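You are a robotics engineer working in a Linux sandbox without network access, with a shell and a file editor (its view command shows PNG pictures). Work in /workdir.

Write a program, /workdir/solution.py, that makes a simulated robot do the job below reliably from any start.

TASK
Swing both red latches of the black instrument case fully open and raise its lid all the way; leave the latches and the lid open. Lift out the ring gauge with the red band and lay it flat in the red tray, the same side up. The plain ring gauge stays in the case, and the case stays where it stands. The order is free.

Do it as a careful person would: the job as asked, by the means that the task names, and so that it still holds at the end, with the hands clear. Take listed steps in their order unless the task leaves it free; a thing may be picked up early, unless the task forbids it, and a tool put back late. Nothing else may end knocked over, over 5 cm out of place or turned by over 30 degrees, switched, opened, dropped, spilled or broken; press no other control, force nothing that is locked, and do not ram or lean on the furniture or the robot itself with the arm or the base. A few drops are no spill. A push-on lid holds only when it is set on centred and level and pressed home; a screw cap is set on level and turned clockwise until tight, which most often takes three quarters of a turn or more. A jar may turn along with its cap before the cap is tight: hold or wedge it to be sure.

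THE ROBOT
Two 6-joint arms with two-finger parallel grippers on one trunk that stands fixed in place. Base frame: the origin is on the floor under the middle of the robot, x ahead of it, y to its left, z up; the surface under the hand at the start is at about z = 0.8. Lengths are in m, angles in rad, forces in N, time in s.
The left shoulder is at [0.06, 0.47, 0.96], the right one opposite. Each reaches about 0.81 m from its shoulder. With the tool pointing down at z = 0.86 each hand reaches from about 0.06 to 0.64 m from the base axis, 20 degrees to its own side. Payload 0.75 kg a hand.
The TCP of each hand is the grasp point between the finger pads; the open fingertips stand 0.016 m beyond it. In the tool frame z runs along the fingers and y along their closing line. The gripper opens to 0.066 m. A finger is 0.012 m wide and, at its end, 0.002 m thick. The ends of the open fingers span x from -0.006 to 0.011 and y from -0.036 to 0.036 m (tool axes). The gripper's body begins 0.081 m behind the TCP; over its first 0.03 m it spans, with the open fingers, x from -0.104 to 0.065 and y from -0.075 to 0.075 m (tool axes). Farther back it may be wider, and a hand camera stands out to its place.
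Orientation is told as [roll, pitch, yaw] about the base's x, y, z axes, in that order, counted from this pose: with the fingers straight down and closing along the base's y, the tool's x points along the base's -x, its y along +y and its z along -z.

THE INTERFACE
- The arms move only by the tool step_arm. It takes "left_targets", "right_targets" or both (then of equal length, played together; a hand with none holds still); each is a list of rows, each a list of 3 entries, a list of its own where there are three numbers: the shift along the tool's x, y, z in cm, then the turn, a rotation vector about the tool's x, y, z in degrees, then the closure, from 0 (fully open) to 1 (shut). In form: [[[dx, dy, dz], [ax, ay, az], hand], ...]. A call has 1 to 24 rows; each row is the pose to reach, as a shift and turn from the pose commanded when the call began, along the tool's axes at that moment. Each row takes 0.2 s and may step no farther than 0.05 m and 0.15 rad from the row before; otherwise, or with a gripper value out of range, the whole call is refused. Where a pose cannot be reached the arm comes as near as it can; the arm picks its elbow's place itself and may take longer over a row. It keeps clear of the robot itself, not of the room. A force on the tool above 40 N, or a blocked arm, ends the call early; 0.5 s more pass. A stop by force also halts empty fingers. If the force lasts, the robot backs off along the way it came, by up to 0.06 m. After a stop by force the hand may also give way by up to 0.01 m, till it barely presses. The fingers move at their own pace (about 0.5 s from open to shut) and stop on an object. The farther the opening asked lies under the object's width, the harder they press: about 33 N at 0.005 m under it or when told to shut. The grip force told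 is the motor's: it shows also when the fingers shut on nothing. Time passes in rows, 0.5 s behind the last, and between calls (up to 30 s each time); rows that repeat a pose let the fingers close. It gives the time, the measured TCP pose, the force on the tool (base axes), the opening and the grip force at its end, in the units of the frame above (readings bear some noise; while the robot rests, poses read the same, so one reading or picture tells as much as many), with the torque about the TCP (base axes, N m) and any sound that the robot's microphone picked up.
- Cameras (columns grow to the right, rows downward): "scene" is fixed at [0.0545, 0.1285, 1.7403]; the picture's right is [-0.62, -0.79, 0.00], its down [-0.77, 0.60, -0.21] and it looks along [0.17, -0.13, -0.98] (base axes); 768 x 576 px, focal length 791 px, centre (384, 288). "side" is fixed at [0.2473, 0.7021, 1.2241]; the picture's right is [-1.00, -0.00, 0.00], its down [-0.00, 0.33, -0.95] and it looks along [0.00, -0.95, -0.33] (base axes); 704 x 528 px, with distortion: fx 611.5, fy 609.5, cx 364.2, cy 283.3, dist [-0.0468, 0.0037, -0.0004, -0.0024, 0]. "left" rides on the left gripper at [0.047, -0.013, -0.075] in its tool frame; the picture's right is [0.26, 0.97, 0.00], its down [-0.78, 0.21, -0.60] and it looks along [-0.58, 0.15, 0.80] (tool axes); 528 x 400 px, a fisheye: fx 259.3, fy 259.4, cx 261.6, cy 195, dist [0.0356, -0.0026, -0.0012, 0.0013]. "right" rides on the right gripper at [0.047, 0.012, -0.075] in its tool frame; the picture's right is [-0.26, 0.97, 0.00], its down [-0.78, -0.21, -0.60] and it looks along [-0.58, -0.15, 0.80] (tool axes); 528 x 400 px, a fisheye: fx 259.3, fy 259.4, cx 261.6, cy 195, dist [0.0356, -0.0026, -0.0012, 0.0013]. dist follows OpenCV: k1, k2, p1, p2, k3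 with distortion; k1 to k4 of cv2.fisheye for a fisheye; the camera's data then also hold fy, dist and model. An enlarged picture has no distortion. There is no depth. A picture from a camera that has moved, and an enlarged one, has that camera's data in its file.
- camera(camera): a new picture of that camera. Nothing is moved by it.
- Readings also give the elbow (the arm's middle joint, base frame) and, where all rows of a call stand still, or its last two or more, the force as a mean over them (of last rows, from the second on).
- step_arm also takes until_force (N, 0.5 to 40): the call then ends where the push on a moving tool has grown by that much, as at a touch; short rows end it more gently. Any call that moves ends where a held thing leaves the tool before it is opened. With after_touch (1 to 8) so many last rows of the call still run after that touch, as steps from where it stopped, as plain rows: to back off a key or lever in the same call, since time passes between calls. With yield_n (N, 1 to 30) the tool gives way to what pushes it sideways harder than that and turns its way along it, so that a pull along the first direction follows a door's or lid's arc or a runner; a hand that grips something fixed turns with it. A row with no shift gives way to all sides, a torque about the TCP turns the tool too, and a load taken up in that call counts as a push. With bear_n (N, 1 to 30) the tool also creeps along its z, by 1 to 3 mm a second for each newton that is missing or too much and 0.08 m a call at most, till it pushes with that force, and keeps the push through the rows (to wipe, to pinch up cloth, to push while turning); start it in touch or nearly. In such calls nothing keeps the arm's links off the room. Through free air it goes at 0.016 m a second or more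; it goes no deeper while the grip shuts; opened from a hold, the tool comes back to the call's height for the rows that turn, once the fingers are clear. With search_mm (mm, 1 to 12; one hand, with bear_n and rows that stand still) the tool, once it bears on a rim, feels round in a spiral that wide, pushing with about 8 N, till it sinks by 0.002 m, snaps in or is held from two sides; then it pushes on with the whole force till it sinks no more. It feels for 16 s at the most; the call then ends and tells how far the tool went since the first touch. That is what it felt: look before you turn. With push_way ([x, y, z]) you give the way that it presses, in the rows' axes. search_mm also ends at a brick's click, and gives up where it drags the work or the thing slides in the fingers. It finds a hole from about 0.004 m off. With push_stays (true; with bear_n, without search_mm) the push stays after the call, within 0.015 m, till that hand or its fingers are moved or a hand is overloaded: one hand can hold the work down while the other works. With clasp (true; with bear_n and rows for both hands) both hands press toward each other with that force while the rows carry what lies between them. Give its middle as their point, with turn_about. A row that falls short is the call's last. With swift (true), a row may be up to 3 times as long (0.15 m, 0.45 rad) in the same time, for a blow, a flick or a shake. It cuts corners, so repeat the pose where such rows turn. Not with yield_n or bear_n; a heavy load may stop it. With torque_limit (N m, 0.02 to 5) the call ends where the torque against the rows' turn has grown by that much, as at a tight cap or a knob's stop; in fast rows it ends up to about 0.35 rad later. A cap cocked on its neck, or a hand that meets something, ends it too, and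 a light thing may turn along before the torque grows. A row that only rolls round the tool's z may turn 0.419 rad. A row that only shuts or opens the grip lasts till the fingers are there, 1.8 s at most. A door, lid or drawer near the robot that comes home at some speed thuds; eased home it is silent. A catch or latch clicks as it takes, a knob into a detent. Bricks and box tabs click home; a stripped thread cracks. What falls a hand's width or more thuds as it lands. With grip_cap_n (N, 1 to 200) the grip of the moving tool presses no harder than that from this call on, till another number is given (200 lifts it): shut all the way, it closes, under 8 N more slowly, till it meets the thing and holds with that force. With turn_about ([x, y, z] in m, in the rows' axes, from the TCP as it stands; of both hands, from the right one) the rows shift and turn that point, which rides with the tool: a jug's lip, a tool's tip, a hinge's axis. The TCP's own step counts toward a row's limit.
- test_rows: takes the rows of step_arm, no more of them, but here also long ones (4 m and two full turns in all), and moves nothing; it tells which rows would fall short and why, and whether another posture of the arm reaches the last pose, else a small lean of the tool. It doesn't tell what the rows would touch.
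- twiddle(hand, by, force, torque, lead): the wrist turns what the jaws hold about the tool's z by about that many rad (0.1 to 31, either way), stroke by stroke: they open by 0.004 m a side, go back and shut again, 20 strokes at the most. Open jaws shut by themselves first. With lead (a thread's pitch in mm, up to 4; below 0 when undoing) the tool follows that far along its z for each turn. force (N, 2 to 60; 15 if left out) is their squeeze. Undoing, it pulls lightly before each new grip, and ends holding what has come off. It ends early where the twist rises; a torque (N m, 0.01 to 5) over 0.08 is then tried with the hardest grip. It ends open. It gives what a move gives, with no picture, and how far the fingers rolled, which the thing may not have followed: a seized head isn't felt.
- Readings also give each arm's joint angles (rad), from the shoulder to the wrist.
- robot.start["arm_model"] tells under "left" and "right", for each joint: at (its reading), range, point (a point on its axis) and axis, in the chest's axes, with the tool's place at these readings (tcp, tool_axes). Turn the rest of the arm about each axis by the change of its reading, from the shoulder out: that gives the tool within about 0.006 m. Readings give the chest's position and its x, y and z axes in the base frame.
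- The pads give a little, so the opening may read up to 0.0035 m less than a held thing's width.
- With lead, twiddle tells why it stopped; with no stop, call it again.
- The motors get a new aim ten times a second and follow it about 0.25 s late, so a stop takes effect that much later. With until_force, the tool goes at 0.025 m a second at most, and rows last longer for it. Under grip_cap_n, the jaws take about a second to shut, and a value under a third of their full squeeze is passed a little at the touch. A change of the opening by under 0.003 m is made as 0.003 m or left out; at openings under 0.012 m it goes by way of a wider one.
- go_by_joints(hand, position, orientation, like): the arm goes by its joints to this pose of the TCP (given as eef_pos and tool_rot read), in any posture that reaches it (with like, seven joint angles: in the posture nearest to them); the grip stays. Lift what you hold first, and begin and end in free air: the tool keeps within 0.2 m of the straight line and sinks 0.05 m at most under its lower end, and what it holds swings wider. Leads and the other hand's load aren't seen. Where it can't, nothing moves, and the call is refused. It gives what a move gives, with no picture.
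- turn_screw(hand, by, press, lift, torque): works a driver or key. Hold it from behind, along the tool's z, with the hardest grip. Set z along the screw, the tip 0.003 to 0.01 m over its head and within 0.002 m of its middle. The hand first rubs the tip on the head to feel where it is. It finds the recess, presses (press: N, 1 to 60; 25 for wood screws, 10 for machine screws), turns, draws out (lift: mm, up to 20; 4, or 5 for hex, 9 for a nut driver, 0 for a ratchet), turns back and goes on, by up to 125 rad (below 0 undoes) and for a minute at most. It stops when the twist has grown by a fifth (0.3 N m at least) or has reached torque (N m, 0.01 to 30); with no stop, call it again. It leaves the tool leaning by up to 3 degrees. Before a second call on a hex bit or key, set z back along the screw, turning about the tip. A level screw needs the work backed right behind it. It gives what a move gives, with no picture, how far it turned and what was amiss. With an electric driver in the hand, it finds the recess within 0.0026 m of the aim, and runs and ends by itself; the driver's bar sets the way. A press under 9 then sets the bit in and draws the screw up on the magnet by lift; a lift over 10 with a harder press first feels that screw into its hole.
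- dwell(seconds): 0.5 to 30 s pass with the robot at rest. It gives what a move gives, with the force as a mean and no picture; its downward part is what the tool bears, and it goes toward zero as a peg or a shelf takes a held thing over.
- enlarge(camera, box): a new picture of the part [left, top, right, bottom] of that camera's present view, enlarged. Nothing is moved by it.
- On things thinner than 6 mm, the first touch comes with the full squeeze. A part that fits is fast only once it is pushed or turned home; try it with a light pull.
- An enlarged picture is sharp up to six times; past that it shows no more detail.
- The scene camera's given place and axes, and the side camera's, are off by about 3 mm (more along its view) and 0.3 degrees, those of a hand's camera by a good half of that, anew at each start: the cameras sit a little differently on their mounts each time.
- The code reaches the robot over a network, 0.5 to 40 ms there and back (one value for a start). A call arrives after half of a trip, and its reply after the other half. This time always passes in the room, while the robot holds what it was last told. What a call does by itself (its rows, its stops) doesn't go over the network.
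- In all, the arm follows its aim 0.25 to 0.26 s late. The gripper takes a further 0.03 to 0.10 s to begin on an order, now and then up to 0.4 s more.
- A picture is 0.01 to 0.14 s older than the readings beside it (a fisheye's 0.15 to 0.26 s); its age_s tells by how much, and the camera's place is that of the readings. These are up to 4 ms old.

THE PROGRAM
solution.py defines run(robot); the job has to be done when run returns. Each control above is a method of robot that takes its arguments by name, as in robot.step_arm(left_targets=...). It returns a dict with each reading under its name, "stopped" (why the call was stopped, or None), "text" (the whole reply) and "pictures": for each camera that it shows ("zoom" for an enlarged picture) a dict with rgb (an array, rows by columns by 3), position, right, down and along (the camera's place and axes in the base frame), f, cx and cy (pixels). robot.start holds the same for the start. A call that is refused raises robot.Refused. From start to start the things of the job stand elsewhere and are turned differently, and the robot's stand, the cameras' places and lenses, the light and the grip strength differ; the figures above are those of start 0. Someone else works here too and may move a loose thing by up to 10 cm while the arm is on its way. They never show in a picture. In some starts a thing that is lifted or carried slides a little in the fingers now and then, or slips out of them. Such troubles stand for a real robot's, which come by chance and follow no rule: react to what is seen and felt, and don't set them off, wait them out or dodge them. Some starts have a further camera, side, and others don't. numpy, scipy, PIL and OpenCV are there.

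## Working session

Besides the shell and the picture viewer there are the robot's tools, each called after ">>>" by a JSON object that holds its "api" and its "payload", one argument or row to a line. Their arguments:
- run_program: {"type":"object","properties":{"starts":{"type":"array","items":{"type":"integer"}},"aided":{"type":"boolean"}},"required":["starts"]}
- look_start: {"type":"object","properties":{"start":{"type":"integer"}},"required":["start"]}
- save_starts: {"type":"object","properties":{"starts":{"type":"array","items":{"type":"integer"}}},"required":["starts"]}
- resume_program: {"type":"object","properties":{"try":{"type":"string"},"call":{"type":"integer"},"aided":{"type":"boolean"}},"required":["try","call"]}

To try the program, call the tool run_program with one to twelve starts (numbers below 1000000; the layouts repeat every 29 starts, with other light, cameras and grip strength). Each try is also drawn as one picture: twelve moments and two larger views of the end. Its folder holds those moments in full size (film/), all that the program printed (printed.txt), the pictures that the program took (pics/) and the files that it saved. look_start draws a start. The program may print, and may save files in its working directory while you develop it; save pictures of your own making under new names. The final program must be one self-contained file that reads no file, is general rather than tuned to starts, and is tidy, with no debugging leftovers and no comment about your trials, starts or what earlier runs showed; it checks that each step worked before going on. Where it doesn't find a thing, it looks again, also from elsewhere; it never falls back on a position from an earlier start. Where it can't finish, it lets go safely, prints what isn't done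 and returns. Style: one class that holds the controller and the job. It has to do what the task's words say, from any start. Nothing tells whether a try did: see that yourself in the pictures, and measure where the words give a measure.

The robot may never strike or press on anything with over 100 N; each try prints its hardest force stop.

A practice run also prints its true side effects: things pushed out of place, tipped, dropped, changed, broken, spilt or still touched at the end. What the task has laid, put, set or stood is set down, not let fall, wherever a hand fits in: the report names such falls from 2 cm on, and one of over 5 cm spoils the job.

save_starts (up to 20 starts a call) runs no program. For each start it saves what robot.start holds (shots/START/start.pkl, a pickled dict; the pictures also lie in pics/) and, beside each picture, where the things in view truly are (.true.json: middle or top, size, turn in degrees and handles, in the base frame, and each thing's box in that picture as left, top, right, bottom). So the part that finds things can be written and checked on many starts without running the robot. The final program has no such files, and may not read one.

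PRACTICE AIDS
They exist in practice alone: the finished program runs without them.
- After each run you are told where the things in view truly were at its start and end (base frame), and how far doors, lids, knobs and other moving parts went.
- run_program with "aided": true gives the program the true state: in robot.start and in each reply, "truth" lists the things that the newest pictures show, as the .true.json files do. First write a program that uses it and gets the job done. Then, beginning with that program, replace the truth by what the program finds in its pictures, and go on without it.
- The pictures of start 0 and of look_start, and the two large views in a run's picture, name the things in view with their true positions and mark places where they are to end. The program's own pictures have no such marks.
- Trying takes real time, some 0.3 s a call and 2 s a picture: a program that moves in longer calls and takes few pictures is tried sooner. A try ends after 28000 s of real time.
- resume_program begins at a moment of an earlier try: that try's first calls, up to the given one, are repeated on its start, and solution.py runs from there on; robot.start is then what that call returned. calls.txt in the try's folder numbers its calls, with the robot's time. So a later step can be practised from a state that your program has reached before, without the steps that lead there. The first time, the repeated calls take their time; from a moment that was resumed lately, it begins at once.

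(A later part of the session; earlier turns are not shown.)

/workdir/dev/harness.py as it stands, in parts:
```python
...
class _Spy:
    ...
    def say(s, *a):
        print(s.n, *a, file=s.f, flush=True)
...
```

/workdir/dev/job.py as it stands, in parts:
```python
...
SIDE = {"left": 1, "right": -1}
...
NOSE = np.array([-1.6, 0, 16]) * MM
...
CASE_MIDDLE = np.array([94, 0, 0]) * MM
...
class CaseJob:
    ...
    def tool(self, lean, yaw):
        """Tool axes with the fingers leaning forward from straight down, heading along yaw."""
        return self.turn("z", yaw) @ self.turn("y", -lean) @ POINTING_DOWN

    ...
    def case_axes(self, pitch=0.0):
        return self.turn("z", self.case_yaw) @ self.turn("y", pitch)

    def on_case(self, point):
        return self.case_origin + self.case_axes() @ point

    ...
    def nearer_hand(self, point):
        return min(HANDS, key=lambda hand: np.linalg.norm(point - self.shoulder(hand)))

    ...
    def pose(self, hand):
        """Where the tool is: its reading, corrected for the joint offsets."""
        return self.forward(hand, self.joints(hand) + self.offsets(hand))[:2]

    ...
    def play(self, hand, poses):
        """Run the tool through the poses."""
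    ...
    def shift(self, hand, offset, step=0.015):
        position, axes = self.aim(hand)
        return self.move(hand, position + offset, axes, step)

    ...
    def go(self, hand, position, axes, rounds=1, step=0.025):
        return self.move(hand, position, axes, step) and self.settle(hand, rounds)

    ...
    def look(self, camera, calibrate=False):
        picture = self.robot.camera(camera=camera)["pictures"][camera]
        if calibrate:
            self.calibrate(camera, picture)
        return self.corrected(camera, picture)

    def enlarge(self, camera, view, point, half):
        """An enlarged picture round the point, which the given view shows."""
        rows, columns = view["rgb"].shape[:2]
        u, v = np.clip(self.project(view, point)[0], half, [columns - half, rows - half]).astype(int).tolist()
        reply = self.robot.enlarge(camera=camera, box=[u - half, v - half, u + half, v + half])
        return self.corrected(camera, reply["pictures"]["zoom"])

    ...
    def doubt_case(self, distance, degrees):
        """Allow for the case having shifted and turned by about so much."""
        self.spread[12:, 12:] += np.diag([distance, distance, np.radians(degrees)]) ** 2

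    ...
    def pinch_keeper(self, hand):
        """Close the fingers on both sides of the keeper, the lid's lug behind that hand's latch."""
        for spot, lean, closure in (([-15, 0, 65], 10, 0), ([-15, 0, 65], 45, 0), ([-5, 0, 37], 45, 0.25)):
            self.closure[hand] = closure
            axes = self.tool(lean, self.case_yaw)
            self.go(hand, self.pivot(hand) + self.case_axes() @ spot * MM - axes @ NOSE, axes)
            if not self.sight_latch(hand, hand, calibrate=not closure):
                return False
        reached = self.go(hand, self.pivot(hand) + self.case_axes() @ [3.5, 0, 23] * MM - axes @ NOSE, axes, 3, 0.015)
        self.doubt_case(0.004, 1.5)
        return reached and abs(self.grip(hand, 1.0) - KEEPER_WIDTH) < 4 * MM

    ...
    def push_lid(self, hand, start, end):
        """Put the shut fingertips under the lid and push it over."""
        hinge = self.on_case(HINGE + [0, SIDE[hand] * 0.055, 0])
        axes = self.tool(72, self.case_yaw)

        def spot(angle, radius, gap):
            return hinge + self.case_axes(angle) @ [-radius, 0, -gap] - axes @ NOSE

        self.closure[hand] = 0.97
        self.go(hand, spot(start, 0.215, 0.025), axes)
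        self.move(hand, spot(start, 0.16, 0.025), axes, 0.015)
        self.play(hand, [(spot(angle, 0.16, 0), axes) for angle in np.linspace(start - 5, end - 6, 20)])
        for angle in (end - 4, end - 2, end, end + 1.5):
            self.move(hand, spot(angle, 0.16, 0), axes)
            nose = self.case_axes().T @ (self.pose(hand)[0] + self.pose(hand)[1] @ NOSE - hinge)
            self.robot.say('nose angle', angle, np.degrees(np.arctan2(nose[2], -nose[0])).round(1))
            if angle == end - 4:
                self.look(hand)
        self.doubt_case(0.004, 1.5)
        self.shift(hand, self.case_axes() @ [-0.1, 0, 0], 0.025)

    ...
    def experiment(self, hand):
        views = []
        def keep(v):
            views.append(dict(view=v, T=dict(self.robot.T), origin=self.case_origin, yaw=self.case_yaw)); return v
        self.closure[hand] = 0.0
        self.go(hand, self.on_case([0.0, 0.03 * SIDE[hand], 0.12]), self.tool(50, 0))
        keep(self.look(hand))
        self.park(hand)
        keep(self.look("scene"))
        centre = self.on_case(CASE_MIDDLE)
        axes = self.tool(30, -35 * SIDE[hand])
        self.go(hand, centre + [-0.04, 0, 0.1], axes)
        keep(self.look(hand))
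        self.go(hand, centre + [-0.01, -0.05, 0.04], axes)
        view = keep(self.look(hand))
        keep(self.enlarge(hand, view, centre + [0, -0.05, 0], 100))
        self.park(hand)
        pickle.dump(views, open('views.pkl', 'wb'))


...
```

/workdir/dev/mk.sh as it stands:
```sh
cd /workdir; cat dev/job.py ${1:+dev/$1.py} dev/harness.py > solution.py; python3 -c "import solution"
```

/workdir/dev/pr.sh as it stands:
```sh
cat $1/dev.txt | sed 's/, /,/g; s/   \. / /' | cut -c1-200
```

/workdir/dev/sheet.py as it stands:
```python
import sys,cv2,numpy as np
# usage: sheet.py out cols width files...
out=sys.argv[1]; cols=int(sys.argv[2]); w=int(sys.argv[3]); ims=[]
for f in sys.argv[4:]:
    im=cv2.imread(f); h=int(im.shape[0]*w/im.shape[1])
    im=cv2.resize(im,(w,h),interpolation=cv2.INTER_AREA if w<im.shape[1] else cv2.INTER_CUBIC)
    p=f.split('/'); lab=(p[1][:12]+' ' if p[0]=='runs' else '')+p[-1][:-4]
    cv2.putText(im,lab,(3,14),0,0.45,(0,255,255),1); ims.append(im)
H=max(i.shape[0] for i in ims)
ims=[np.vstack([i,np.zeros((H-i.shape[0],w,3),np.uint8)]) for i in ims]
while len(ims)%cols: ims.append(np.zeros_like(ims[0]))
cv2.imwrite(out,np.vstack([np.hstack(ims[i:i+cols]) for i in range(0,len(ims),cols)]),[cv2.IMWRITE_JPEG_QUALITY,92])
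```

```bash
cd /workdir; sh dev/pr.sh runs/012_start19 | awk '/lift_lid/{f=1} f' | head -24 | cut -c1-150; sh dev/pr.sh runs/012_start19 | grep -B8 lift_lid | cut -c1-150
```

```text
123 lift_lid left left -> True  | L80(7,2,0) R80(6,2,0) lid37.8 ring[0.491,-0.029,0.814]t0
124  l 14 [375,82,939] e [-0.3,0.2,-0.7] w 0.0016 L80(7,2,0) R80(6,2,0) lid37.8 ring[0.491,-0.029,0.814]t0
125  l 7 [422,82,909] e [-1.2,0.5,-1.6] w 0.0016 L80(7,2,0) R80(6,2,0) lid37.8 ring[0.491,-0.029,0.814]t0
126  l 21 [579,84,998] e [-0.9,-0.6,0.3] w 0.0016 L80(7,2,0) R80(6,2,0) lid94.2 ring[0.491,-0.029,0.814]t0
127  l 2 [582,81,997] e [2.0,2.8,0.9] w 0.0016 L80(7,2,0) R80(6,2,0) lid95.1 ring[0.491,-0.029,0.814]t0
127 nose angle 96 95.3
129  l 2 [584,76,997] e [5.2,7.7,0.1] w 0.0016 L80(3,-1,0) R80(6,-1,0) lid96.9 ring[0.49,-0.03,0.814]t0
129 nose angle 98 96.1
130  l 2 [588,74,997] e [6.7,9.3,-1.0] w 0.0016 L80(-3,-7,0) R80(6,-7,0) lid100.0 ring[0.488,-0.033,0.814]t0
130 nose angle 100 97.6
131  l 2 [592,71,997] e [7.7,12.6,-1.4] w 0.0016 L80(-1,-16,0) R80(15,-15,0) lid100.0 ring[0.495,-0.038,0.814]t0
131 nose angle 101.5 98.7
132  l 7 [499,82,992] e [0.1,0.6,3.3] w 0.0016 L80(-1,-16,0) R80(15,-15,0) lid100.0 ring[0.495,-0.038,0.814]t0
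132 push_lid left -> None  | L80(-1,-16,0) R80(15,-15,0) lid100.0 ring[0.495,-0.038,0.814]t0
133  l 8 [399,59,938] e [0.4,-1.3,0.6] w 0.0659 L80(-1,-16,0) R80(15,-15,0) lid100.0 ring[0.495,-0.038,0.814]t0
134  l 2 [400,58,939] e [-0.9,-0.5,-0.6] w 0.0659 L80(-1,-16,0) R80(15,-15,0) lid100.0 ring[0.495,-0.038,0.814]t0
136  l 5 [359,56,971] e [0.1,1.7,-0.5] w 0.0659 L80(-1,-16,0) R80(15,-15,0) lid100.0 ring[0.495,-0.038,0.814]t0
137  l 15 [217,423,1104] e [2.8,-3.3,-4.3] w 0.0659 L80(-1,-16,0) R80(15,-15,0) lid100.0 ring[0.495,-0.038,0.814]t0
139  l 23 [454,29,917] e [-0.8,-1.0,1.2] w 0.0659 L80(-1,-16,0) R80(15,-15,0) lid100.0 ring[0.495,-0.038,0.814]t0
140  l 2 [453,29,916] e [0.4,-0.7,2.5] w 0.0659 L80(-1,-16,0) R80(15,-15,0) lid100.0 ring[0.495,-0.038,0.814]t0
142  l 7 [484,-24,858] e [-0.6,1.8,0.2] w 0.0659 L80(-1,-16,0) R80(15,-15,0) lid100.0 ring[0.495,-0.038,0.814]t0
143  l 2 [483,-23,858] e [0.4,0.8,0.6] w 0.0659 L80(-1,-16,0) R80(15,-15,0) lid100.0 ring[0.495,-0.038,0.814]t0
146  l 8 [444,-21,963] e [-0.5,-0.8,7.2] w 0.0659 L80(-1,-16,0) R80(15,-15,0) lid100.0 ring[0.495,-0.038,0.814]t0
147  l 18 [218,423,1102] e [1.5,-2.7,-2.4] w 0.0659 L80(-1,-16,0) R80(15,-15,0) lid100.0 ring[0.495,-0.038,0.814]t0
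117  l 4 [389,117,853] e [0.6,1.7,-1.4] w 0.0499 L80(6,1,0) R80(7,1,0) lid-0.0 ring[0.491,-0.029,0.814]t0
118  l 2 [389,119,849] e [0.7,0.1,2.3] w 0.0499 L80(6,1,0) R80(7,1,0) lid-0.0 ring[0.491,-0.029,0.814]t0
119  l 2 [389,120,851] e [0.4,-0.4,0.6] w 0.0499 L80(6,1,0) R80(7,1,0) lid-0.0 ring[0.491,-0.029,0.814]t0
120  l 2 [389,120,851] e [0.5,-0.5,0.3] w 0.0237 L80(6,2,0) R80(6,2,0) lid0.0 ring[0.49,-0.028,0.814]t0
120 pinch left left -> True  | L80(6,2,0) R80(6,2,0) lid0.0 ring[0.49,-0.028,0.814]t0
121  l 14 [441,120,966] e [-0.2,-0.9,0.6] w 0.0237 L80(7,2,0) R80(6,2,0) lid37.9 ring[0.491,-0.029,0.814]t0
122  l 2 [442,120,967] e [-1.1,-0.6,0.3] w 0.0659 L80(7,2,0) R80(6,2,0) lid37.8 ring[0.491,-0.029,0.814]t0
123  l 7 [391,120,976] e [-0.6,-0.7,0.5] w 0.0659 L80(7,2,0) R80(6,2,0) lid37.8 ring[0.491,-0.029,0.814]t0
123 lift_lid left left -> True  | L80(7,2,0) R80(6,2,0) lid37.8 ring[0.491,-0.029,0.814]t0
```

```bash
cd /workdir; ls runs/012_start19/pics | grep scene.png; ls runs/012_start19/film; python3 dev/sheet.py /tmp/s.png 2 700 shots/19/pics/000_scene.png $(ls runs/012_start19/pics/*scene.png | tail -1)
```

```text
000_scene.png
004_scene.png
161_scene.png
00_0s.png
01_6s.png
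02_25s.png
03_35s.png
04_54s.png
05_67s.png
06_85s.png
07_95s.png
08_116s.png
09_129s.png
10_149s.png
11_164s.png
```

View /tmp/s.png

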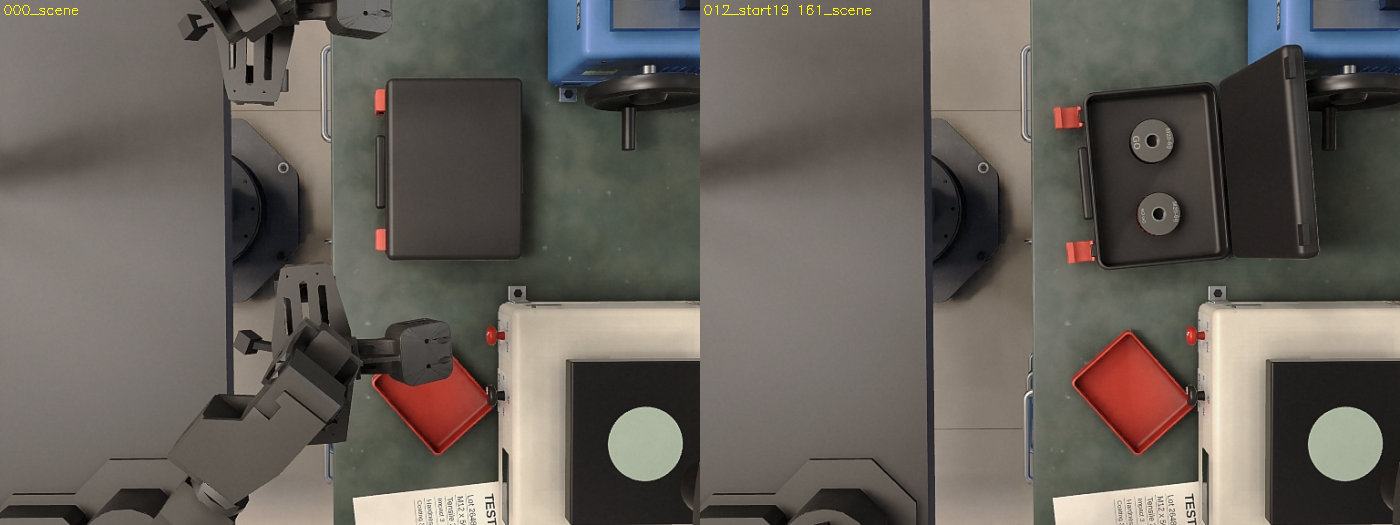

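```bash
cd /workdir
python3 - <<'E'
s=open('dev/job.py').read()
i=s.index("        for angle in (end - 4"); j=s.index("        self.doubt_case(0.004, 1.5)\n        self.shift(hand, self.case_axes() @ [-0.1")
s=s[:i]+'''        self.play(hand, [(spot(angle, 0.16, 0), axes) for angle in np.linspace(end - 5, end + 0.7, 7)])
        nose = self.case_axes().T @ (self.pose(hand)[0] + self.pose(hand)[1] @ NOSE - hinge)
        self.robot.say('nose angle', np.degrees(np.arctan2(nose[2], -nose[0])).round(1))
'''+s[j:]
s=s.replace('''        centre = self.on_case(CASE_MIDDLE)
        axes = self.tool(30, -35 * SIDE[hand])''','''        centre = self.on_case(CASE_MIDDLE)
        hand = self.nearer_hand(centre + [0, -0.05, 0])
        axes = self.tool(30, -35 * SIDE[hand])''')
s=s.replace('''        keep(self.look(hand))
        self.go(hand, centre + [-0.01, -0.05, 0.04], axes)''','''        view = keep(self.look(hand))
        keep(self.enlarge(hand, view, centre, 150))
        self.go(hand, centre + [-0.01, -0.05, 0.04], axes)''')
open('dev/job.py','w').write(s)
E
sh dev/mk.sh; cat > dev/sm.sh <<'E'
for d in "$@"; do echo "== $d"; grep -v '   \. \|fit_latch\|joints ' $d/dev.txt | sed 's/, /,/g; s/ring\[.*//; s/ lid-0.0//; s/sight_latch \([lr]\)[a-z]* \([lr]\)[a-z]* -> True (\[[^]]*\],\[[^]]*\],/see \1 /' | cut -c1-150; done
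E
```

```text
(no output)
```

>>> {"api": "run_program", "payload": {
  "starts": [0,8,11,25],
  "aided": true
}}

```text
start 0: the program ran to its end; ended at 148 s after 107 calls; force stops 0; side effects: none; picture: runs/020_start0/film.png
truly, at the start (base frame, m): left case latch middle [0.291, 0.204, 0.836], turned to 0.0 degrees (shut 0.0, open 80.0); right case latch middle [0.291, 0.02, 0.836], turned to 0.0 degrees (shut 0.0, open 80.0); instrument case lid middle [0.39, 0.112, 0.85], turned to -0.0 degrees (shut 0.0, open 100.0); scrap tray middle [0.379, -0.199, 0.812], turned -120.0 degrees; thread ring gauge middle [0.39, 0.162, 0.814], turned -88.0 degrees; instrument case middle [0.383, 0.112, 0.818], turned -90.0 degrees; projector lamp switch middle [0.485, -0.2, 0.86], turned to -0.0 degrees (shut 0.0, open 70.0); notching machine clamp lever middle [0.64, 0.285, 1.023], turned to 0.0 degrees (shut 0.0, open 70.0); plain impact blank middle [0.35, 0.405, 0.809], turned -86.0 degrees; plain impact blank middle [0.39, 0.405, 0.809], turned -87.0 degrees; plain impact blank middle [0.43, 0.405, 0.809], turned -88.0 degrees; projector focus dial middle [0.485, -0.28, 0.86], turned to -0.0 degrees (shut 0.0, open 200.0); notching ram middle [0.693, 0.23, 1.163], slid to 0.0 (shut 0.0, open 0.12); steel specimen tray middle [0.39, 0.45, 0.808], turned -90.0 degrees; notched impact bar middle [0.35, 0.495, 0.809], turned -89.0 degrees; notched impact bar middle [0.39, 0.495, 0.809], turned -92.0 degrees
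truly, at the end (base frame, m): left case latch middle [0.284, 0.206, 0.817], turned to 80.0 degrees (shut 0.0, open 80.0); right case latch middle [0.282, 0.022, 0.817], turned to 80.0 degrees (shut 0.0, open 80.0); instrument case lid middle [0.513, 0.111, 0.923], turned to 99.0 degrees (shut 0.0, open 100.0); red-banded ring gauge middle [0.394, 0.063, 0.814], turned -89.0 degrees; scrap tray middle [0.379, -0.199, 0.812], turned -120.0 degrees; plain impact blank middle [0.35, 0.405, 0.809], turned -86.0 degrees; plain impact blank middle [0.39, 0.405, 0.809], turned -87.0 degrees; steel specimen tray middle [0.39, 0.45, 0.808], turned -90.0 degrees; plain impact blank middle [0.43, 0.405, 0.809], turned -88.0 degrees; test order middle [0.41, -0.5, 0.8], its own corners [[0.298, -0.437, 0.801], [0.313, -0.585, 0.8], [0.522, -0.563, 0.8], [0.507, -0.415, 0.8]], 100% lying open; projector focus dial middle [0.485, -0.28, 0.86], turned to -0.0 degrees (shut 0.0, open 200.0); thread ring gauge middle [0.395, 0.163, 0.814], turned -89.0 degrees; projector lamp switch middle [0.485, -0.2, 0.86], turned to -0.0 degrees (shut 0.0, open 70.0)
truly, parts that move: left case latch turns from 0 (shut) to 80 (open) degrees: 0 at the start, 0 to 80 on the way, 80 at the end; right case latch turns from 0 (shut) to 80 (open) degrees: 0 at the start, 0 to 80 on the way, 80 at the end; instrument case lid turns from 0 (shut) to 100 (open) degrees: -0 at the start, -0 to 99 on the way, 99 at the end; projector lamp switch turns from 0 (shut) to 70 (open) degrees: -0 at the start, -0 to -0 on the way, -0 at the end; notching machine clamp lever turns from 0 (shut) to 70 (open) degrees: 0 at the start, 0 to 0 on the way, 0 at the end; projector focus dial turns from 0 (shut) to 200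 (open) degrees: -0 at the start, -0 to -0 on the way, -0 at the end; notching ram slides from 0 (shut) to 120 (open) mm: 0 at the start, 0 to 0 on the way, 0 at the end; cooling bath temperature dial turns from 0 (shut) to 120 (open) degrees: -0 at the start, -0 to -0 on the way, -0 at the end

start 8: the program ran to its end; ended at 120 s after 86 calls; force stops 0; side effects: extenso case lid was not taken as far as it goes; picture: runs/020_start8/film.png
truly, at the start (base frame, m): left case latch middle [0.391, 0.307, 0.836], turned to 0.0 degrees (shut 0.0, open 80.0); right case latch middle [0.391, 0.123, 0.836], turned to 0.0 degrees (shut 0.0, open 80.0); instrument case lid middle [0.49, 0.215, 0.85], turned to -0.0 degrees (shut 0.0, open 100.0); red-banded ring gauge middle [0.49, 0.165, 0.814], turned -88.0 degrees; scrap tray middle [0.456, -0.002, 0.812], turned -71.0 degrees; plain impact blank middle [0.45, 0.405, 0.809], turned -86.0 degrees; plain impact blank middle [0.49, 0.405, 0.809], turned -87.0 degrees; notched impact bar middle [0.45, 0.495, 0.809], turned -89.0 degrees; steel specimen tray middle [0.49, 0.45, 0.808], turned -90.0 degrees; plain impact blank middle [0.53, 0.405, 0.809], turned -88.0 degrees; notched impact bar middle [0.49, 0.495, 0.809], turned -92.0 degrees; instrument case middle [0.483, 0.215, 0.818], turned -90.0 degrees; notched impact bar middle [0.53, 0.495, 0.809], turned -94.0 degrees; test order middle [0.51, -0.5, 0.8], its own corners [[0.398, -0.437, 0.801], [0.413, -0.585, 0.8], [0.622, -0.563, 0.8], [0.607, -0.415, 0.8]], 100% lying open; cooling bath power switch middle [0.605, 0.56, 0.865], turned to -0.0 degrees (shut 0.0, open 70.0); notching machine clamp lever middle [0.74, 0.285,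 1.023], turned to 0.0 degrees (shut 0.0, open 70.0)
truly, at the end (base frame, m): left case latch middle [0.393, 0.296, 0.817], turned to 80.0 degrees (shut 0.0, open 80.0); right case latch middle [0.389, 0.112, 0.817], turned to 80.0 degrees (shut 0.0, open 80.0); instrument case lid middle [0.503, 0.202, 0.85], turned to -0.0 degrees (shut 0.0, open 100.0); red-banded ring gauge middle [0.502, 0.152, 0.814], turned -89.0 degrees; scrap tray middle [0.462, -0.005, 0.812], turned -72.0 degrees; plain impact blank middle [0.45, 0.405, 0.809], turned -86.0 degrees; notched impact bar middle [0.45, 0.495, 0.809], turned -89.0 degrees; plain impact blank middle [0.49, 0.405, 0.809], turned -87.0 degrees; steel specimen tray middle [0.49, 0.45, 0.808], turned -90.0 degrees; notched impact bar middle [0.49, 0.495, 0.809], turned -92.0 degrees; test order middle [0.51, -0.5, 0.8], its own corners [[0.398, -0.437, 0.801], [0.413, -0.585, 0.8], [0.622, -0.563, 0.8], [0.607, -0.415, 0.8]], 100% lying open; plain impact blank middle [0.53, 0.405, 0.809], turned -88.0 degrees; notched impact bar middle [0.53, 0.495, 0.809], turned -94.0 degrees
truly, parts that move: left case latch turns from 0 (shut) to 80 (open) degrees: 0 at the start, 0 to 80 on the way, 80 at the end; right case latch turns from 0 (shut) to 80 (open) degrees: 0 at the start, 0 to 80 on the way, 80 at the end; instrument case lid turns from 0 (shut) to 100 (open) degrees: -0 at the start, -0 to -0 on the way, -0 at the end; cooling bath power switch turns from 0 (shut) to 70 (open) degrees: -0 at the start, -0 to -0 on the way, -0 at the end; notching machine clamp lever turns from 0 (shut) to 70 (open) degrees: 0 at the start, 0 to 0 on the way, 0 at the end; projector lamp switch turns from 0 (shut) to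 70 (open) degrees: -0 at the start, -0 to -0 on the way, -0 at the end; projector focus dial turns from 0 (shut) to 200 (open) degrees: -0 at the start, -0 to -0 on the way, -0 at the end; middle window bench drawer slides from 0 (shut) to 380 (open) mm: 0 at the start, 0 to 0 on the way, 0 at the end

start 11: the program ran to its end; ended at 179 s after 126 calls; force stops 0; side effects: extenso case lid was not taken as far as it goes; picture: runs/020_start11/film.png
truly, at the start (base frame, m): left case latch middle [0.449, 0.112, 0.836], turned to 0.0 degrees (shut 0.0, open 80.0); right case latch middle [0.449, -0.072, 0.836], turned to 0.0 degrees (shut 0.0, open 80.0); instrument case lid middle [0.548, 0.02, 0.85], turned to -0.0 degrees (shut 0.0, open 100.0); scrap tray middle [0.446, -0.217, 0.812], turned 72.0 degrees; thread ring gauge middle [0.548, 0.07, 0.814], turned -88.0 degrees; instrument case middle [0.541, 0.02, 0.818], turned -90.0 degrees; projector lamp switch middle [0.585, -0.2, 0.86], turned to -0.0 degrees (shut 0.0, open 70.0); projector focus dial middle [0.585, -0.28, 0.86], turned to -0.0 degrees (shut 0.0, open 200.0)
truly, at the end (base frame, m): left case latch middle [0.443, 0.115, 0.832], turned to 28.1 degrees (shut 0.0, open 80.0); right case latch middle [0.436, -0.069, 0.817], turned to 80.0 degrees (shut 0.0, open 80.0); instrument case lid middle [0.549, 0.022, 0.85], turned to -0.0 degrees (shut 0.0, open 100.0); red-banded ring gauge middle [0.549, -0.028, 0.814], turned -88.0 degrees; scrap tray middle [0.456, -0.228, 0.812], turned 71.0 degrees; plain impact blank middle [0.45, 0.405, 0.809], turned -86.0 degrees; notched impact bar middle [0.45, 0.495, 0.809], turned -89.0 degrees; plain impact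 blank middle [0.49, 0.405, 0.809], turned -87.0 degrees; steel specimen tray middle [0.49, 0.45, 0.808], turned -90.0 degrees; notched impact bar middle [0.49, 0.495, 0.809], turned -92.0 degrees; test order middle [0.51, -0.5, 0.8], its own corners [[0.398, -0.437, 0.801], [0.413, -0.585, 0.8], [0.622, -0.563, 0.8], [0.607, -0.415, 0.8]], 100% lying open; plain impact blank middle [0.53, 0.405, 0.809], turned -88.0 degrees; notched impact bar middle [0.53, 0.495, 0.809], turned -94.0 degrees
truly, parts that move: left case latch turns from 0 (shut) to 80 (open) degrees: 0 at the start, 0 to 28.1 on the way, 28.1 at the end; right case latch turns from 0 (shut) to 80 (open) degrees: 0 at the start, 0 to 80 on the way, 80 at the end; instrument case lid turns from 0 (shut) to 100 (open) degrees: -0 at the start, -0 to -0 on the way, -0 at the end; projector lamp switch turns from 0 (shut) to 70 (open) degrees: -0 at the start, -0 to -0 on the way, -0 at the end; projector focus dial turns from 0 (shut) to 200 (open) degrees: -0 at the start, -0 to -0 on the way, -0 at the end; projector stage slides from -10 (shut) to 10 (open) mm: 0 at the start, 0 to 0 on the way, 0 at the end; right window bench top drawer slides from 0 (shut) to 380 (open) mm: 0 at the start, 0 to 0 on the way, 0 at the end; notching machine wheel turns from 0 (shut) to 720 (open) degrees: 0 at the start, 0 to 0 on the way, 0 at the end
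EXC .run()
                                 ~~~~~~~~~~~^^
  File "solution.py", line 653, in run
    self.open_latch(last)
    ~~~~~~~~~~~~~~~^^^^^^
  File "solution.py", line 595, in open_latch
    raise RuntimeError(f"the {side} latch is not fully open")
RuntimeError: the left latch is not fully open

start 25: the program ran to its end; ended at 144 s after 103 calls; force stops 0; side effects: none; picture: runs/020_start25/film.png
truly, at the start (base frame, m): left case latch middle [0.291, -0.009, 0.836], turned to 0.0 degrees (shut 0.0, open 80.0); right case latch middle [0.291, -0.193, 0.836], turned to 0.0 degrees (shut 0.0, open 80.0); instrument case lid middle [0.39, -0.101, 0.85], turned to -0.0 degrees (shut 0.0, open 100.0); scrap tray middle [0.376, -0.315, 0.812], turned 86.0 degrees; cooling bath power switch middle [0.505, 0.51, 0.865], turned to -0.0 degrees (shut 0.0, open 70.0); cooling bath temperature dial middle [0.505, 0.6, 0.865], turned to -0.0 degrees (shut 0.0, open 120.0); projector lamp switch middle [0.485, -0.25, 0.86], turned to -0.0 degrees (shut 0.0, open 70.0); notched impact bar middle [0.39, 0.445, 0.809], turned -92.0 degrees; notched impact bar middle [0.43, 0.445, 0.809], turned -94.0 degrees; notched impact bar middle [0.35, 0.445, 0.809], turned -89.0 degrees; projector focus dial middle [0.485, -0.33, 0.86], turned to -0.0 degrees (shut 0.0, open 200.0); steel specimen tray middle [0.39, 0.4, 0.808], turned -90.0 degrees; plain impact blank middle [0.39, 0.355, 0.809], turned -87.0 degrees; plain impact blank middle [0.43, 0.355, 0.809], turned -88.0 degrees; plain impact blank middle [0.35, 0.355, 0.809], turned -86.0 degrees; notching machine clamp lever middle [0.64, 0.235, 1.023], turned to 0.0 degrees (shut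 0.0, open 70.0)
truly, at the end (base frame, m): left case latch middle [0.307, 0.034, 0.817], turned to 80.0 degrees (shut 0.0, open 80.0); right case latch middle [0.265, -0.145, 0.817], turned to 80.0 degrees (shut 0.0, open 80.0); instrument case lid middle [0.512, -0.108, 0.923], turned to 100.0 degrees (shut 0.0, open 100.0); red-banded ring gauge middle [0.384, -0.13, 0.814], turned -101.0 degrees; scrap tray middle [0.376, -0.315, 0.812], turned 86.0 degrees; notched impact bar middle [0.35, 0.445, 0.809], turned -89.0 degrees; plain impact blank middle [0.35, 0.355, 0.809], turned -86.0 degrees; notched impact bar middle [0.39, 0.445, 0.809], turned -92.0 degrees; steel specimen tray middle [0.39, 0.4, 0.808], turned -90.0 degrees; plain impact blank middle [0.39, 0.355, 0.809], turned -87.0 degrees; notched impact bar middle [0.43, 0.445, 0.809], turned -94.0 degrees; plain impact blank middle [0.43, 0.355, 0.809], turned -88.0 degrees; projector focus dial middle [0.485, -0.33, 0.86], turned to -0.0 degrees (shut 0.0, open 200.0); cooling bath power switch middle [0.505, 0.51, 0.865], turned to -0.0 degrees (shut 0.0, open 70.0); test order middle [0.41, -0.55, 0.8], its own corners [[0.298, -0.487, 0.801], [0.313, -0.635, 0.8], [0.522, -0.613, 0.8], [0.507, -0.465, 0.8]], 100% lying open; projector lamp switch middle [0.485, -0.25, 0.86], turned to -0.0 degrees (shut 0.0, open 70.0)
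truly, parts that move: left case latch turns from 0 (shut) to 80 (open) degrees: 0 at the start, 0 to 80 on the way, 80 at the end; right case latch turns from 0 (shut) to 80 (open) degrees: 0 at the start, 0 to 80 on the way, 80 at the end; instrument case lid turns from 0 (shut) to 100 (open) degrees: -0 at the start, -0 to 100 on the way, 100 at the end; cooling bath power switch turns from 0 (shut) to 70 (open) degrees: -0 at the start, -0 to -0 on the way, -0 at the end; cooling bath temperature dial turns from 0 (shut) to 120 (open) degrees: -0 at the start, -0 to -0 on the way, -0 at the end; projector lamp switch turns from 0 (shut) to 70 (open) degrees: -0 at the start, -0 to -0 on the way, -0 at the end; projector focus dial turns from 0 (shut) to 200 (open) degrees: -0 at the start, -0 to -0 on the way, -0 at the end; notching machine clamp lever turns from 0 (shut) to 70 (open) degrees: 0 at the start, 0 to 0 on the way, 0 at the end
```

```bash
cd /workdir; sh dev/sm.sh runs/020_start{0,8,11,25} 2>/dev/null || sh dev/sm.sh runs/020_start0 runs/020_start8 runs/020_start11 runs/020_start25
```

```text
== runs/020_start0
3 find_case -> None ([293.6,109.7,819.0],0.184) | L0(0,0,0) R0(0,0,0)
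9 see r 0.000) | L0(0,0,0) R0(0,0,0)
13 see r 0.000) | L0(0,0,0) R0(0,0,0)
20 pry_latch right -> None  | L0(1,2,0) R40(2,2,0)
23 see r 40.520) | L0(1,2,0) R40(2,2,0) 
28 sweep_latch right -> None  | L0(3,7,0) R80(0,7,0) 
31 see r 81.261) | L0(3,7,0) R80(0,7,0) 
40 see l 0.000) | L0(3,7,0) R80(0,7,0) 
44 see l 0.000) | L0(3,7,0) R80(0,7,0) 
51 pry_latch left -> None  | L32(3,6,0) R80(0,6,0) 
54 see l 31.600) | L32(3,6,0) R80(0,6,0) 
59 sweep_latch left -> None  | L80(2,3,0) R80(2,3,0) 
62 see l 80.857) | L80(2,3,0) R80(2,3,0) 
69 see l 80.809) | L80(2,3,0) R80(2,3,0) 
73 see l 80.585) | L80(2,3,0) R80(2,3,0) 
77 see l 80.753) | L80(2,3,0) R80(2,3,0) 
82 pinch_keeper left -> True  | L80(3,4,0) R80(2,4,0) 
85 lift_lid left -> True  | L80(6,2,0) R80(4,2,0) lid37.5 
90 nose angle 100.5
91 push_lid left -> None  | L80(6,2,0) R80(4,2,0) lid99.0 
== runs/020_start8
3 find_case -> None ([390.1,222.0,819.0],0.043) | L0(0,0,0) R0(0,0,0)
9 see r 0.000) | L0(0,0,0) R0(0,0,0)
13 see r 0.000) | L0(0,0,0) R0(0,0,0)
20 pry_latch right -> None  | L0(1,1,0) R39(1,1,0) 
23 see r 38.898) | L0(1,1,0) R39(1,1,0) 
27 sweep_latch right -> None  | L0(4,7,0) R80(0,7,0) 
30 see r 80.605) | L0(4,7,0) R80(0,7,0) 
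39 see l 0.000) | L0(4,7,0) R80(0,7,0) 
43 see l 0.000) | L0(4,7,0) R80(0,7,0) 
50 pry_latch left -> None  | L28(4,6,0) R80(0,6,0) 
53 see l 26.880) | L28(4,6,0) R80(0,6,0) 
58 sweep_latch left -> None  | L80(4,4,0) R80(1,5,0) 
61 see l 80.521) | L80(4,4,0) R80(1,5,0) 
68 sight_latch left left -> False ([402.1,310.9,818.5],[-1.4,0.2,-0.0,3.0,-2.2,-0.4],80.521) | L80(4,4,0) R80(1,5,0) 
68 pinch_keeper left -> False  | L80(4,4,0) R80(1,5,0) 
70 lift_lid left -> False  | L80(4,4,0) R80(1,5,0) 
== runs/020_start11
3 find_case -> None ([456.9,17.4,819.0],0.122) | L0(0,0,0) R0(0,0,0)
9 see r 0.000) | L0(0,0,0) R0(0,0,0)
13 see r 0.000) | L0(0,0,0) R0(0,0,0)
20 pry_latch right -> None  | L0(1,1,0) R27(1,1,0) tray[0.456,-0.228,0.812]t0
23 see r 26.505) | L0(1,1,0) R27(1,1,0) 
26 sweep_latch right -> None  | L0(1,3,0) R80(0,3,0) 
29 see r 80.310) | L0(1,3,0) R80(0,3,0) 
38 see l 0.000) | L0(1,3,0) R80(0,3,0) 
42 see l 0.000) | L0(1,3,0) R80(0,3,0) 
49 pry_latch left -> None  | L28(2,3,0) R80(1,3,0) 
52 sight_latch left left -> False ([457.2,115.2,818.9],[1.3,0.2,-0.1,-1.4,-1.8,-1.3],0.000) | L28(2,3,0) R80(1,3,0) 
56 find_case -> None ([452.8,20.3,819.0],3.457) | L28(2,3,0) R80(1,3,0) 
62 sight_latch left left -> False ([447.2,112.1,819.0],[1.3,0.2,-0.1,-1.4,-1.8,-1.3],0.000) | L28(2,3,0) R80(1,3,0) 
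66 find_case -> None ([452.6,20.8,819.0],3.469) | L28(2,3,0) R80(1,3,0) 
72 sight_latch left left -> False ([447.1,112.6,819.0],[1.3,0.2,-0.1,-1.4,-1.8,-1.3],0.000) | L28(2,3,0) R80(1,3,0) 
76 find_case -> None ([452.7,20.8,819.0],3.478) | L28(2,3,0) R80(1,3,0) 
82 sight_latch left left -> False ([447.1,112.6,819.0],[1.3,0.2,-0.1,-1.4,-1.8,-1.3],0.000) | L28(2,3,0) R80(1,3,0) 
86 find_case -> None ([452.8,20.8,819.0],3.508) | L28(2,3,0) R80(1,3,0) 
92 sight_latch left left -> False ([447.2,112.6,819.0],[1.3,0.2,-0.1,-1.4,-1.8,-1.3],0.000) | L28(2,3,0) R80(1,3,0) 
96 find_case -> None ([452.7,20.8,819.0],3.493) | L28(2,3,0) R80(1,3,0) 
102 sight_latch left left -> False ([447.0,112.6,819.0],[1.3,0.2,-0.1,-1.4,-1.8,-1.3],0.000) | L28(2,3,0) R80(1,3,0) 
106 find_case -> None ([452.7,20.8,819.0],3.459) | L28(2,3,0) R80(1,3,0) 
112 sight_latch left left -> False ([447.1,112.6,819.0],[1.3,0.2,-0.1,-1.4,-1.8,-1.3],0.000) | L28(2,3,0) R80(1,3,0) 
116 find_case -> None ([452.6,20.8,819.0],3.489) | L28(2,3,0) R80(1,3,0) 
122 sight_latch left left -> False ([447.0,112.6,819.0],[1.3,0.2,-0.1,-1.4,-1.8,-1.3],0.000) | L28(2,3,0) R80(1,3,0) 
126 find_case -> None ([452.7,20.8,819.0],3.527) | L28(2,3,0) R80(1,3,0) 
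126 EXC Traceback (most recent call last):
  File "solution.py",line 738,in run
    try: spy.job = CaseJob(spy); spy.job.run()
                                 ~~~~~~~~~~~^^
  File "solution.py",line 653,in run
    self.open_latch(last)
    ~~~~~~~~~~~~~~~^^^^^^
  File "solution.py",line 595,in open_latch
    raise RuntimeError(f"the {side} latch is not fully open")
RuntimeError: the left latch is not fully open

== runs/020_start25
3 find_case -> None ([295.7,-99.6,819.0],0.294) | L0(0,0,0) R0(0,0,0)
9 see l 0.000) | L0(0,0,0) R0(0,0,0)
13 see l 0.000) | L0(0,0,0) R0(0,0,0)
20 pry_latch left -> None  | L23(0,0,0) R0(0,0,0)
23 see l 22.768) | L23(0,0,0) R0(0,0,0)
27 sweep_latch left -> None  | L80(-2,-5,0) R0(1,-5,0)
30 see l 80.586) | L80(-2,-5,0) R0(1,-5,0)
39 see r 0.000) | L80(-2,-5,0) R0(1,-5,0)
43 see r 0.000) | L80(-2,-5,0) R0(1,-5,0)
50 pry_latch right -> None  | L80(-2,-4,0) R23(2,-4,0)
53 see r 23.441) | L80(-2,-4,0) R23(2,-4,0) 
57 sweep_latch right -> None  | L80(0,-1,0) R80(1,-1,0) 
60 see r 80.998) | L80(0,-1,0) R80(1,-1,0) 
67 see r 80.538) | L80(0,-1,0) R80(1,-1,0) 
71 see r 80.135) | L80(0,-1,0) R80(1,-1,0) 
75 see r 80.022) | L80(0,-1,0) R80(1,-1,0) 
80 pinch_keeper right -> True  | L80(0,-1,0) R80(1,-1,0) lid0.0 
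83 lift_lid right -> True  | L80(0,-1,0) R80(1,-1,0) lid37.2 
87 nose angle 97.6
88 push_lid right -> None  | L80(29,39,0) R80(-13,44,0) lid100.0 
```

```bash
cd /workdir; sh dev/pr.sh runs/020_start25 | awk '$1>=82 && $1<=88' | cut -c1-120; sh dev/pr.sh runs/020_start11 | awk '$1>=14 && $1<=20' | cut -c1-120; ls runs/020_start8/pics | grep zoom.png | tr '\n' ' '; echo; ls runs/020_start11/pics | grep zoom.png | tr '\n' ' '; ls runs/020_start25/pics | grep scene.png
```

```text
82  r 2 [337,-192,966] e [2.8,-1.0,0.7] w 0.0659 L80(0,-1,0) R80(1,-1,0) lid37.2 ring[0.391,-0.151,0.814]t0
83  r 7 [290,-195,973] e [-0.5,1.6,4.0] w 0.0659 L80(0,-1,0) R80(1,-1,0) lid37.2 ring[0.391,-0.151,0.814]t0
83 lift_lid right -> True  | L80(0,-1,0) R80(1,-1,0) lid37.2 ring[0.391,-0.151,0.814]t0
84  r 14 [274,-157,939] e [-0.4,0.2,-0.1] w 0.0022 L80(0,-1,0) R80(1,-1,0) lid37.2 ring[0.391,-0.151,0.814]t0
85  r 7 [318,-155,907] e [0.6,-1.2,0.6] w 0.0022 L80(0,-1,0) R80(1,-1,0) lid37.2 ring[0.391,-0.151,0.814]t0
86  r 21 [474,-151,997] e [2.7,-3.0,1.4] w 0.0022 L80(-3,12,0) R80(-18,13,0) lid98.4 ring[0.376,-0.146,0.814]t0
87  r 8 [486,-142,995] e [9.1,-11.3,1.4] w 0.0019 L80(29,39,0) R80(-13,44,0) lid100.0 ring[0.384,-0.13,0.814]t0
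87 nose angle 97.6
88  r 8 [395,-156,990] e [0.1,1.0,6.1] w 0.0022 L80(29,39,0) R80(-13,44,0) lid100.0 ring[0.384,-0.13,0.814]t0
88 push_lid right -> None  | L80(29,39,0) R80(-13,44,0) lid100.0 ring[0.384,-0.13,0.814]t0
14  r 6 [438,-104,838] e [2.5,1.5,3.7] w 0.0185 L0(0,0,0) R0(0,0,0) lid-0.0
15  r 2 [440,-103,839] e [0.9,1.2,3.1] w 0.0185 L0(0,0,0) R0(0,0,0) lid-0.0
16  r 2 [441,-103,839] e [-0.2,0.7,2.5] w 0.0185 L0(0,0,0) R0(0,0,0) lid-0.0
17  r 2 [442,-102,841] e [-1.5,0.2,0.5] w 0.0185 L0(0,0,0) R0(0,0,0) lid-0.0
18  r 7 [442,-87,841] e [-0.6,1.9,1.0] w 0.0179 L0(0,0,0) R0(0,0,0) lid-0.0
19  r 15 [442,-90,833] e [-0.5,0.1,0.5] w 0.0181 L0(1,1,0) R26(1,1,0) lid-0.0 tray[0.452,-0.22,0.812]t0
20  r 6 [439,-116,833] e [0.6,-0.2,4.0] w 0.0183 L0(1,1,0) R27(1,1,0) lid-0.0 tray[0.456,-0.228,0.812]t0
20 pry_latch right -> None  | L0(1,1,0) R27(1,1,0) lid-0.0 tray[0.456,-0.228,0.812]t0
010_zoom.png 014_zoom.png 027_zoom.png 036_zoom.png 047_zoom.png 052_zoom.png 064_zoom.png 074_zoom.png 083_zoom.png 097_zoom.png 102_zoom.png 
011_zoom.png 015_zoom.png 027_zoom.png 035_zoom.png 046_zoom.png 050_zoom.png 062_zoom.png 075_zoom.png 087_zoom.png 099_zoom.png 111_zoom.png 123_zoom.png 133_zoom.png 144_zoom.png 000_scene.png
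003_scene.png
114_scene.png
```

```bash
cd /workdir; python3 dev/sheet.py /tmp/s.png 3 560 runs/020_start8/pics/083_zoom.png runs/020_start11/pics/062_zoom.png runs/020_start11/pics/075_zoom.png runs/020_start25/pics/003_scene.png runs/020_start25/pics/114_scene.png runs/020_start11/pics/015_zoom.png
```

```text
(no output)
```

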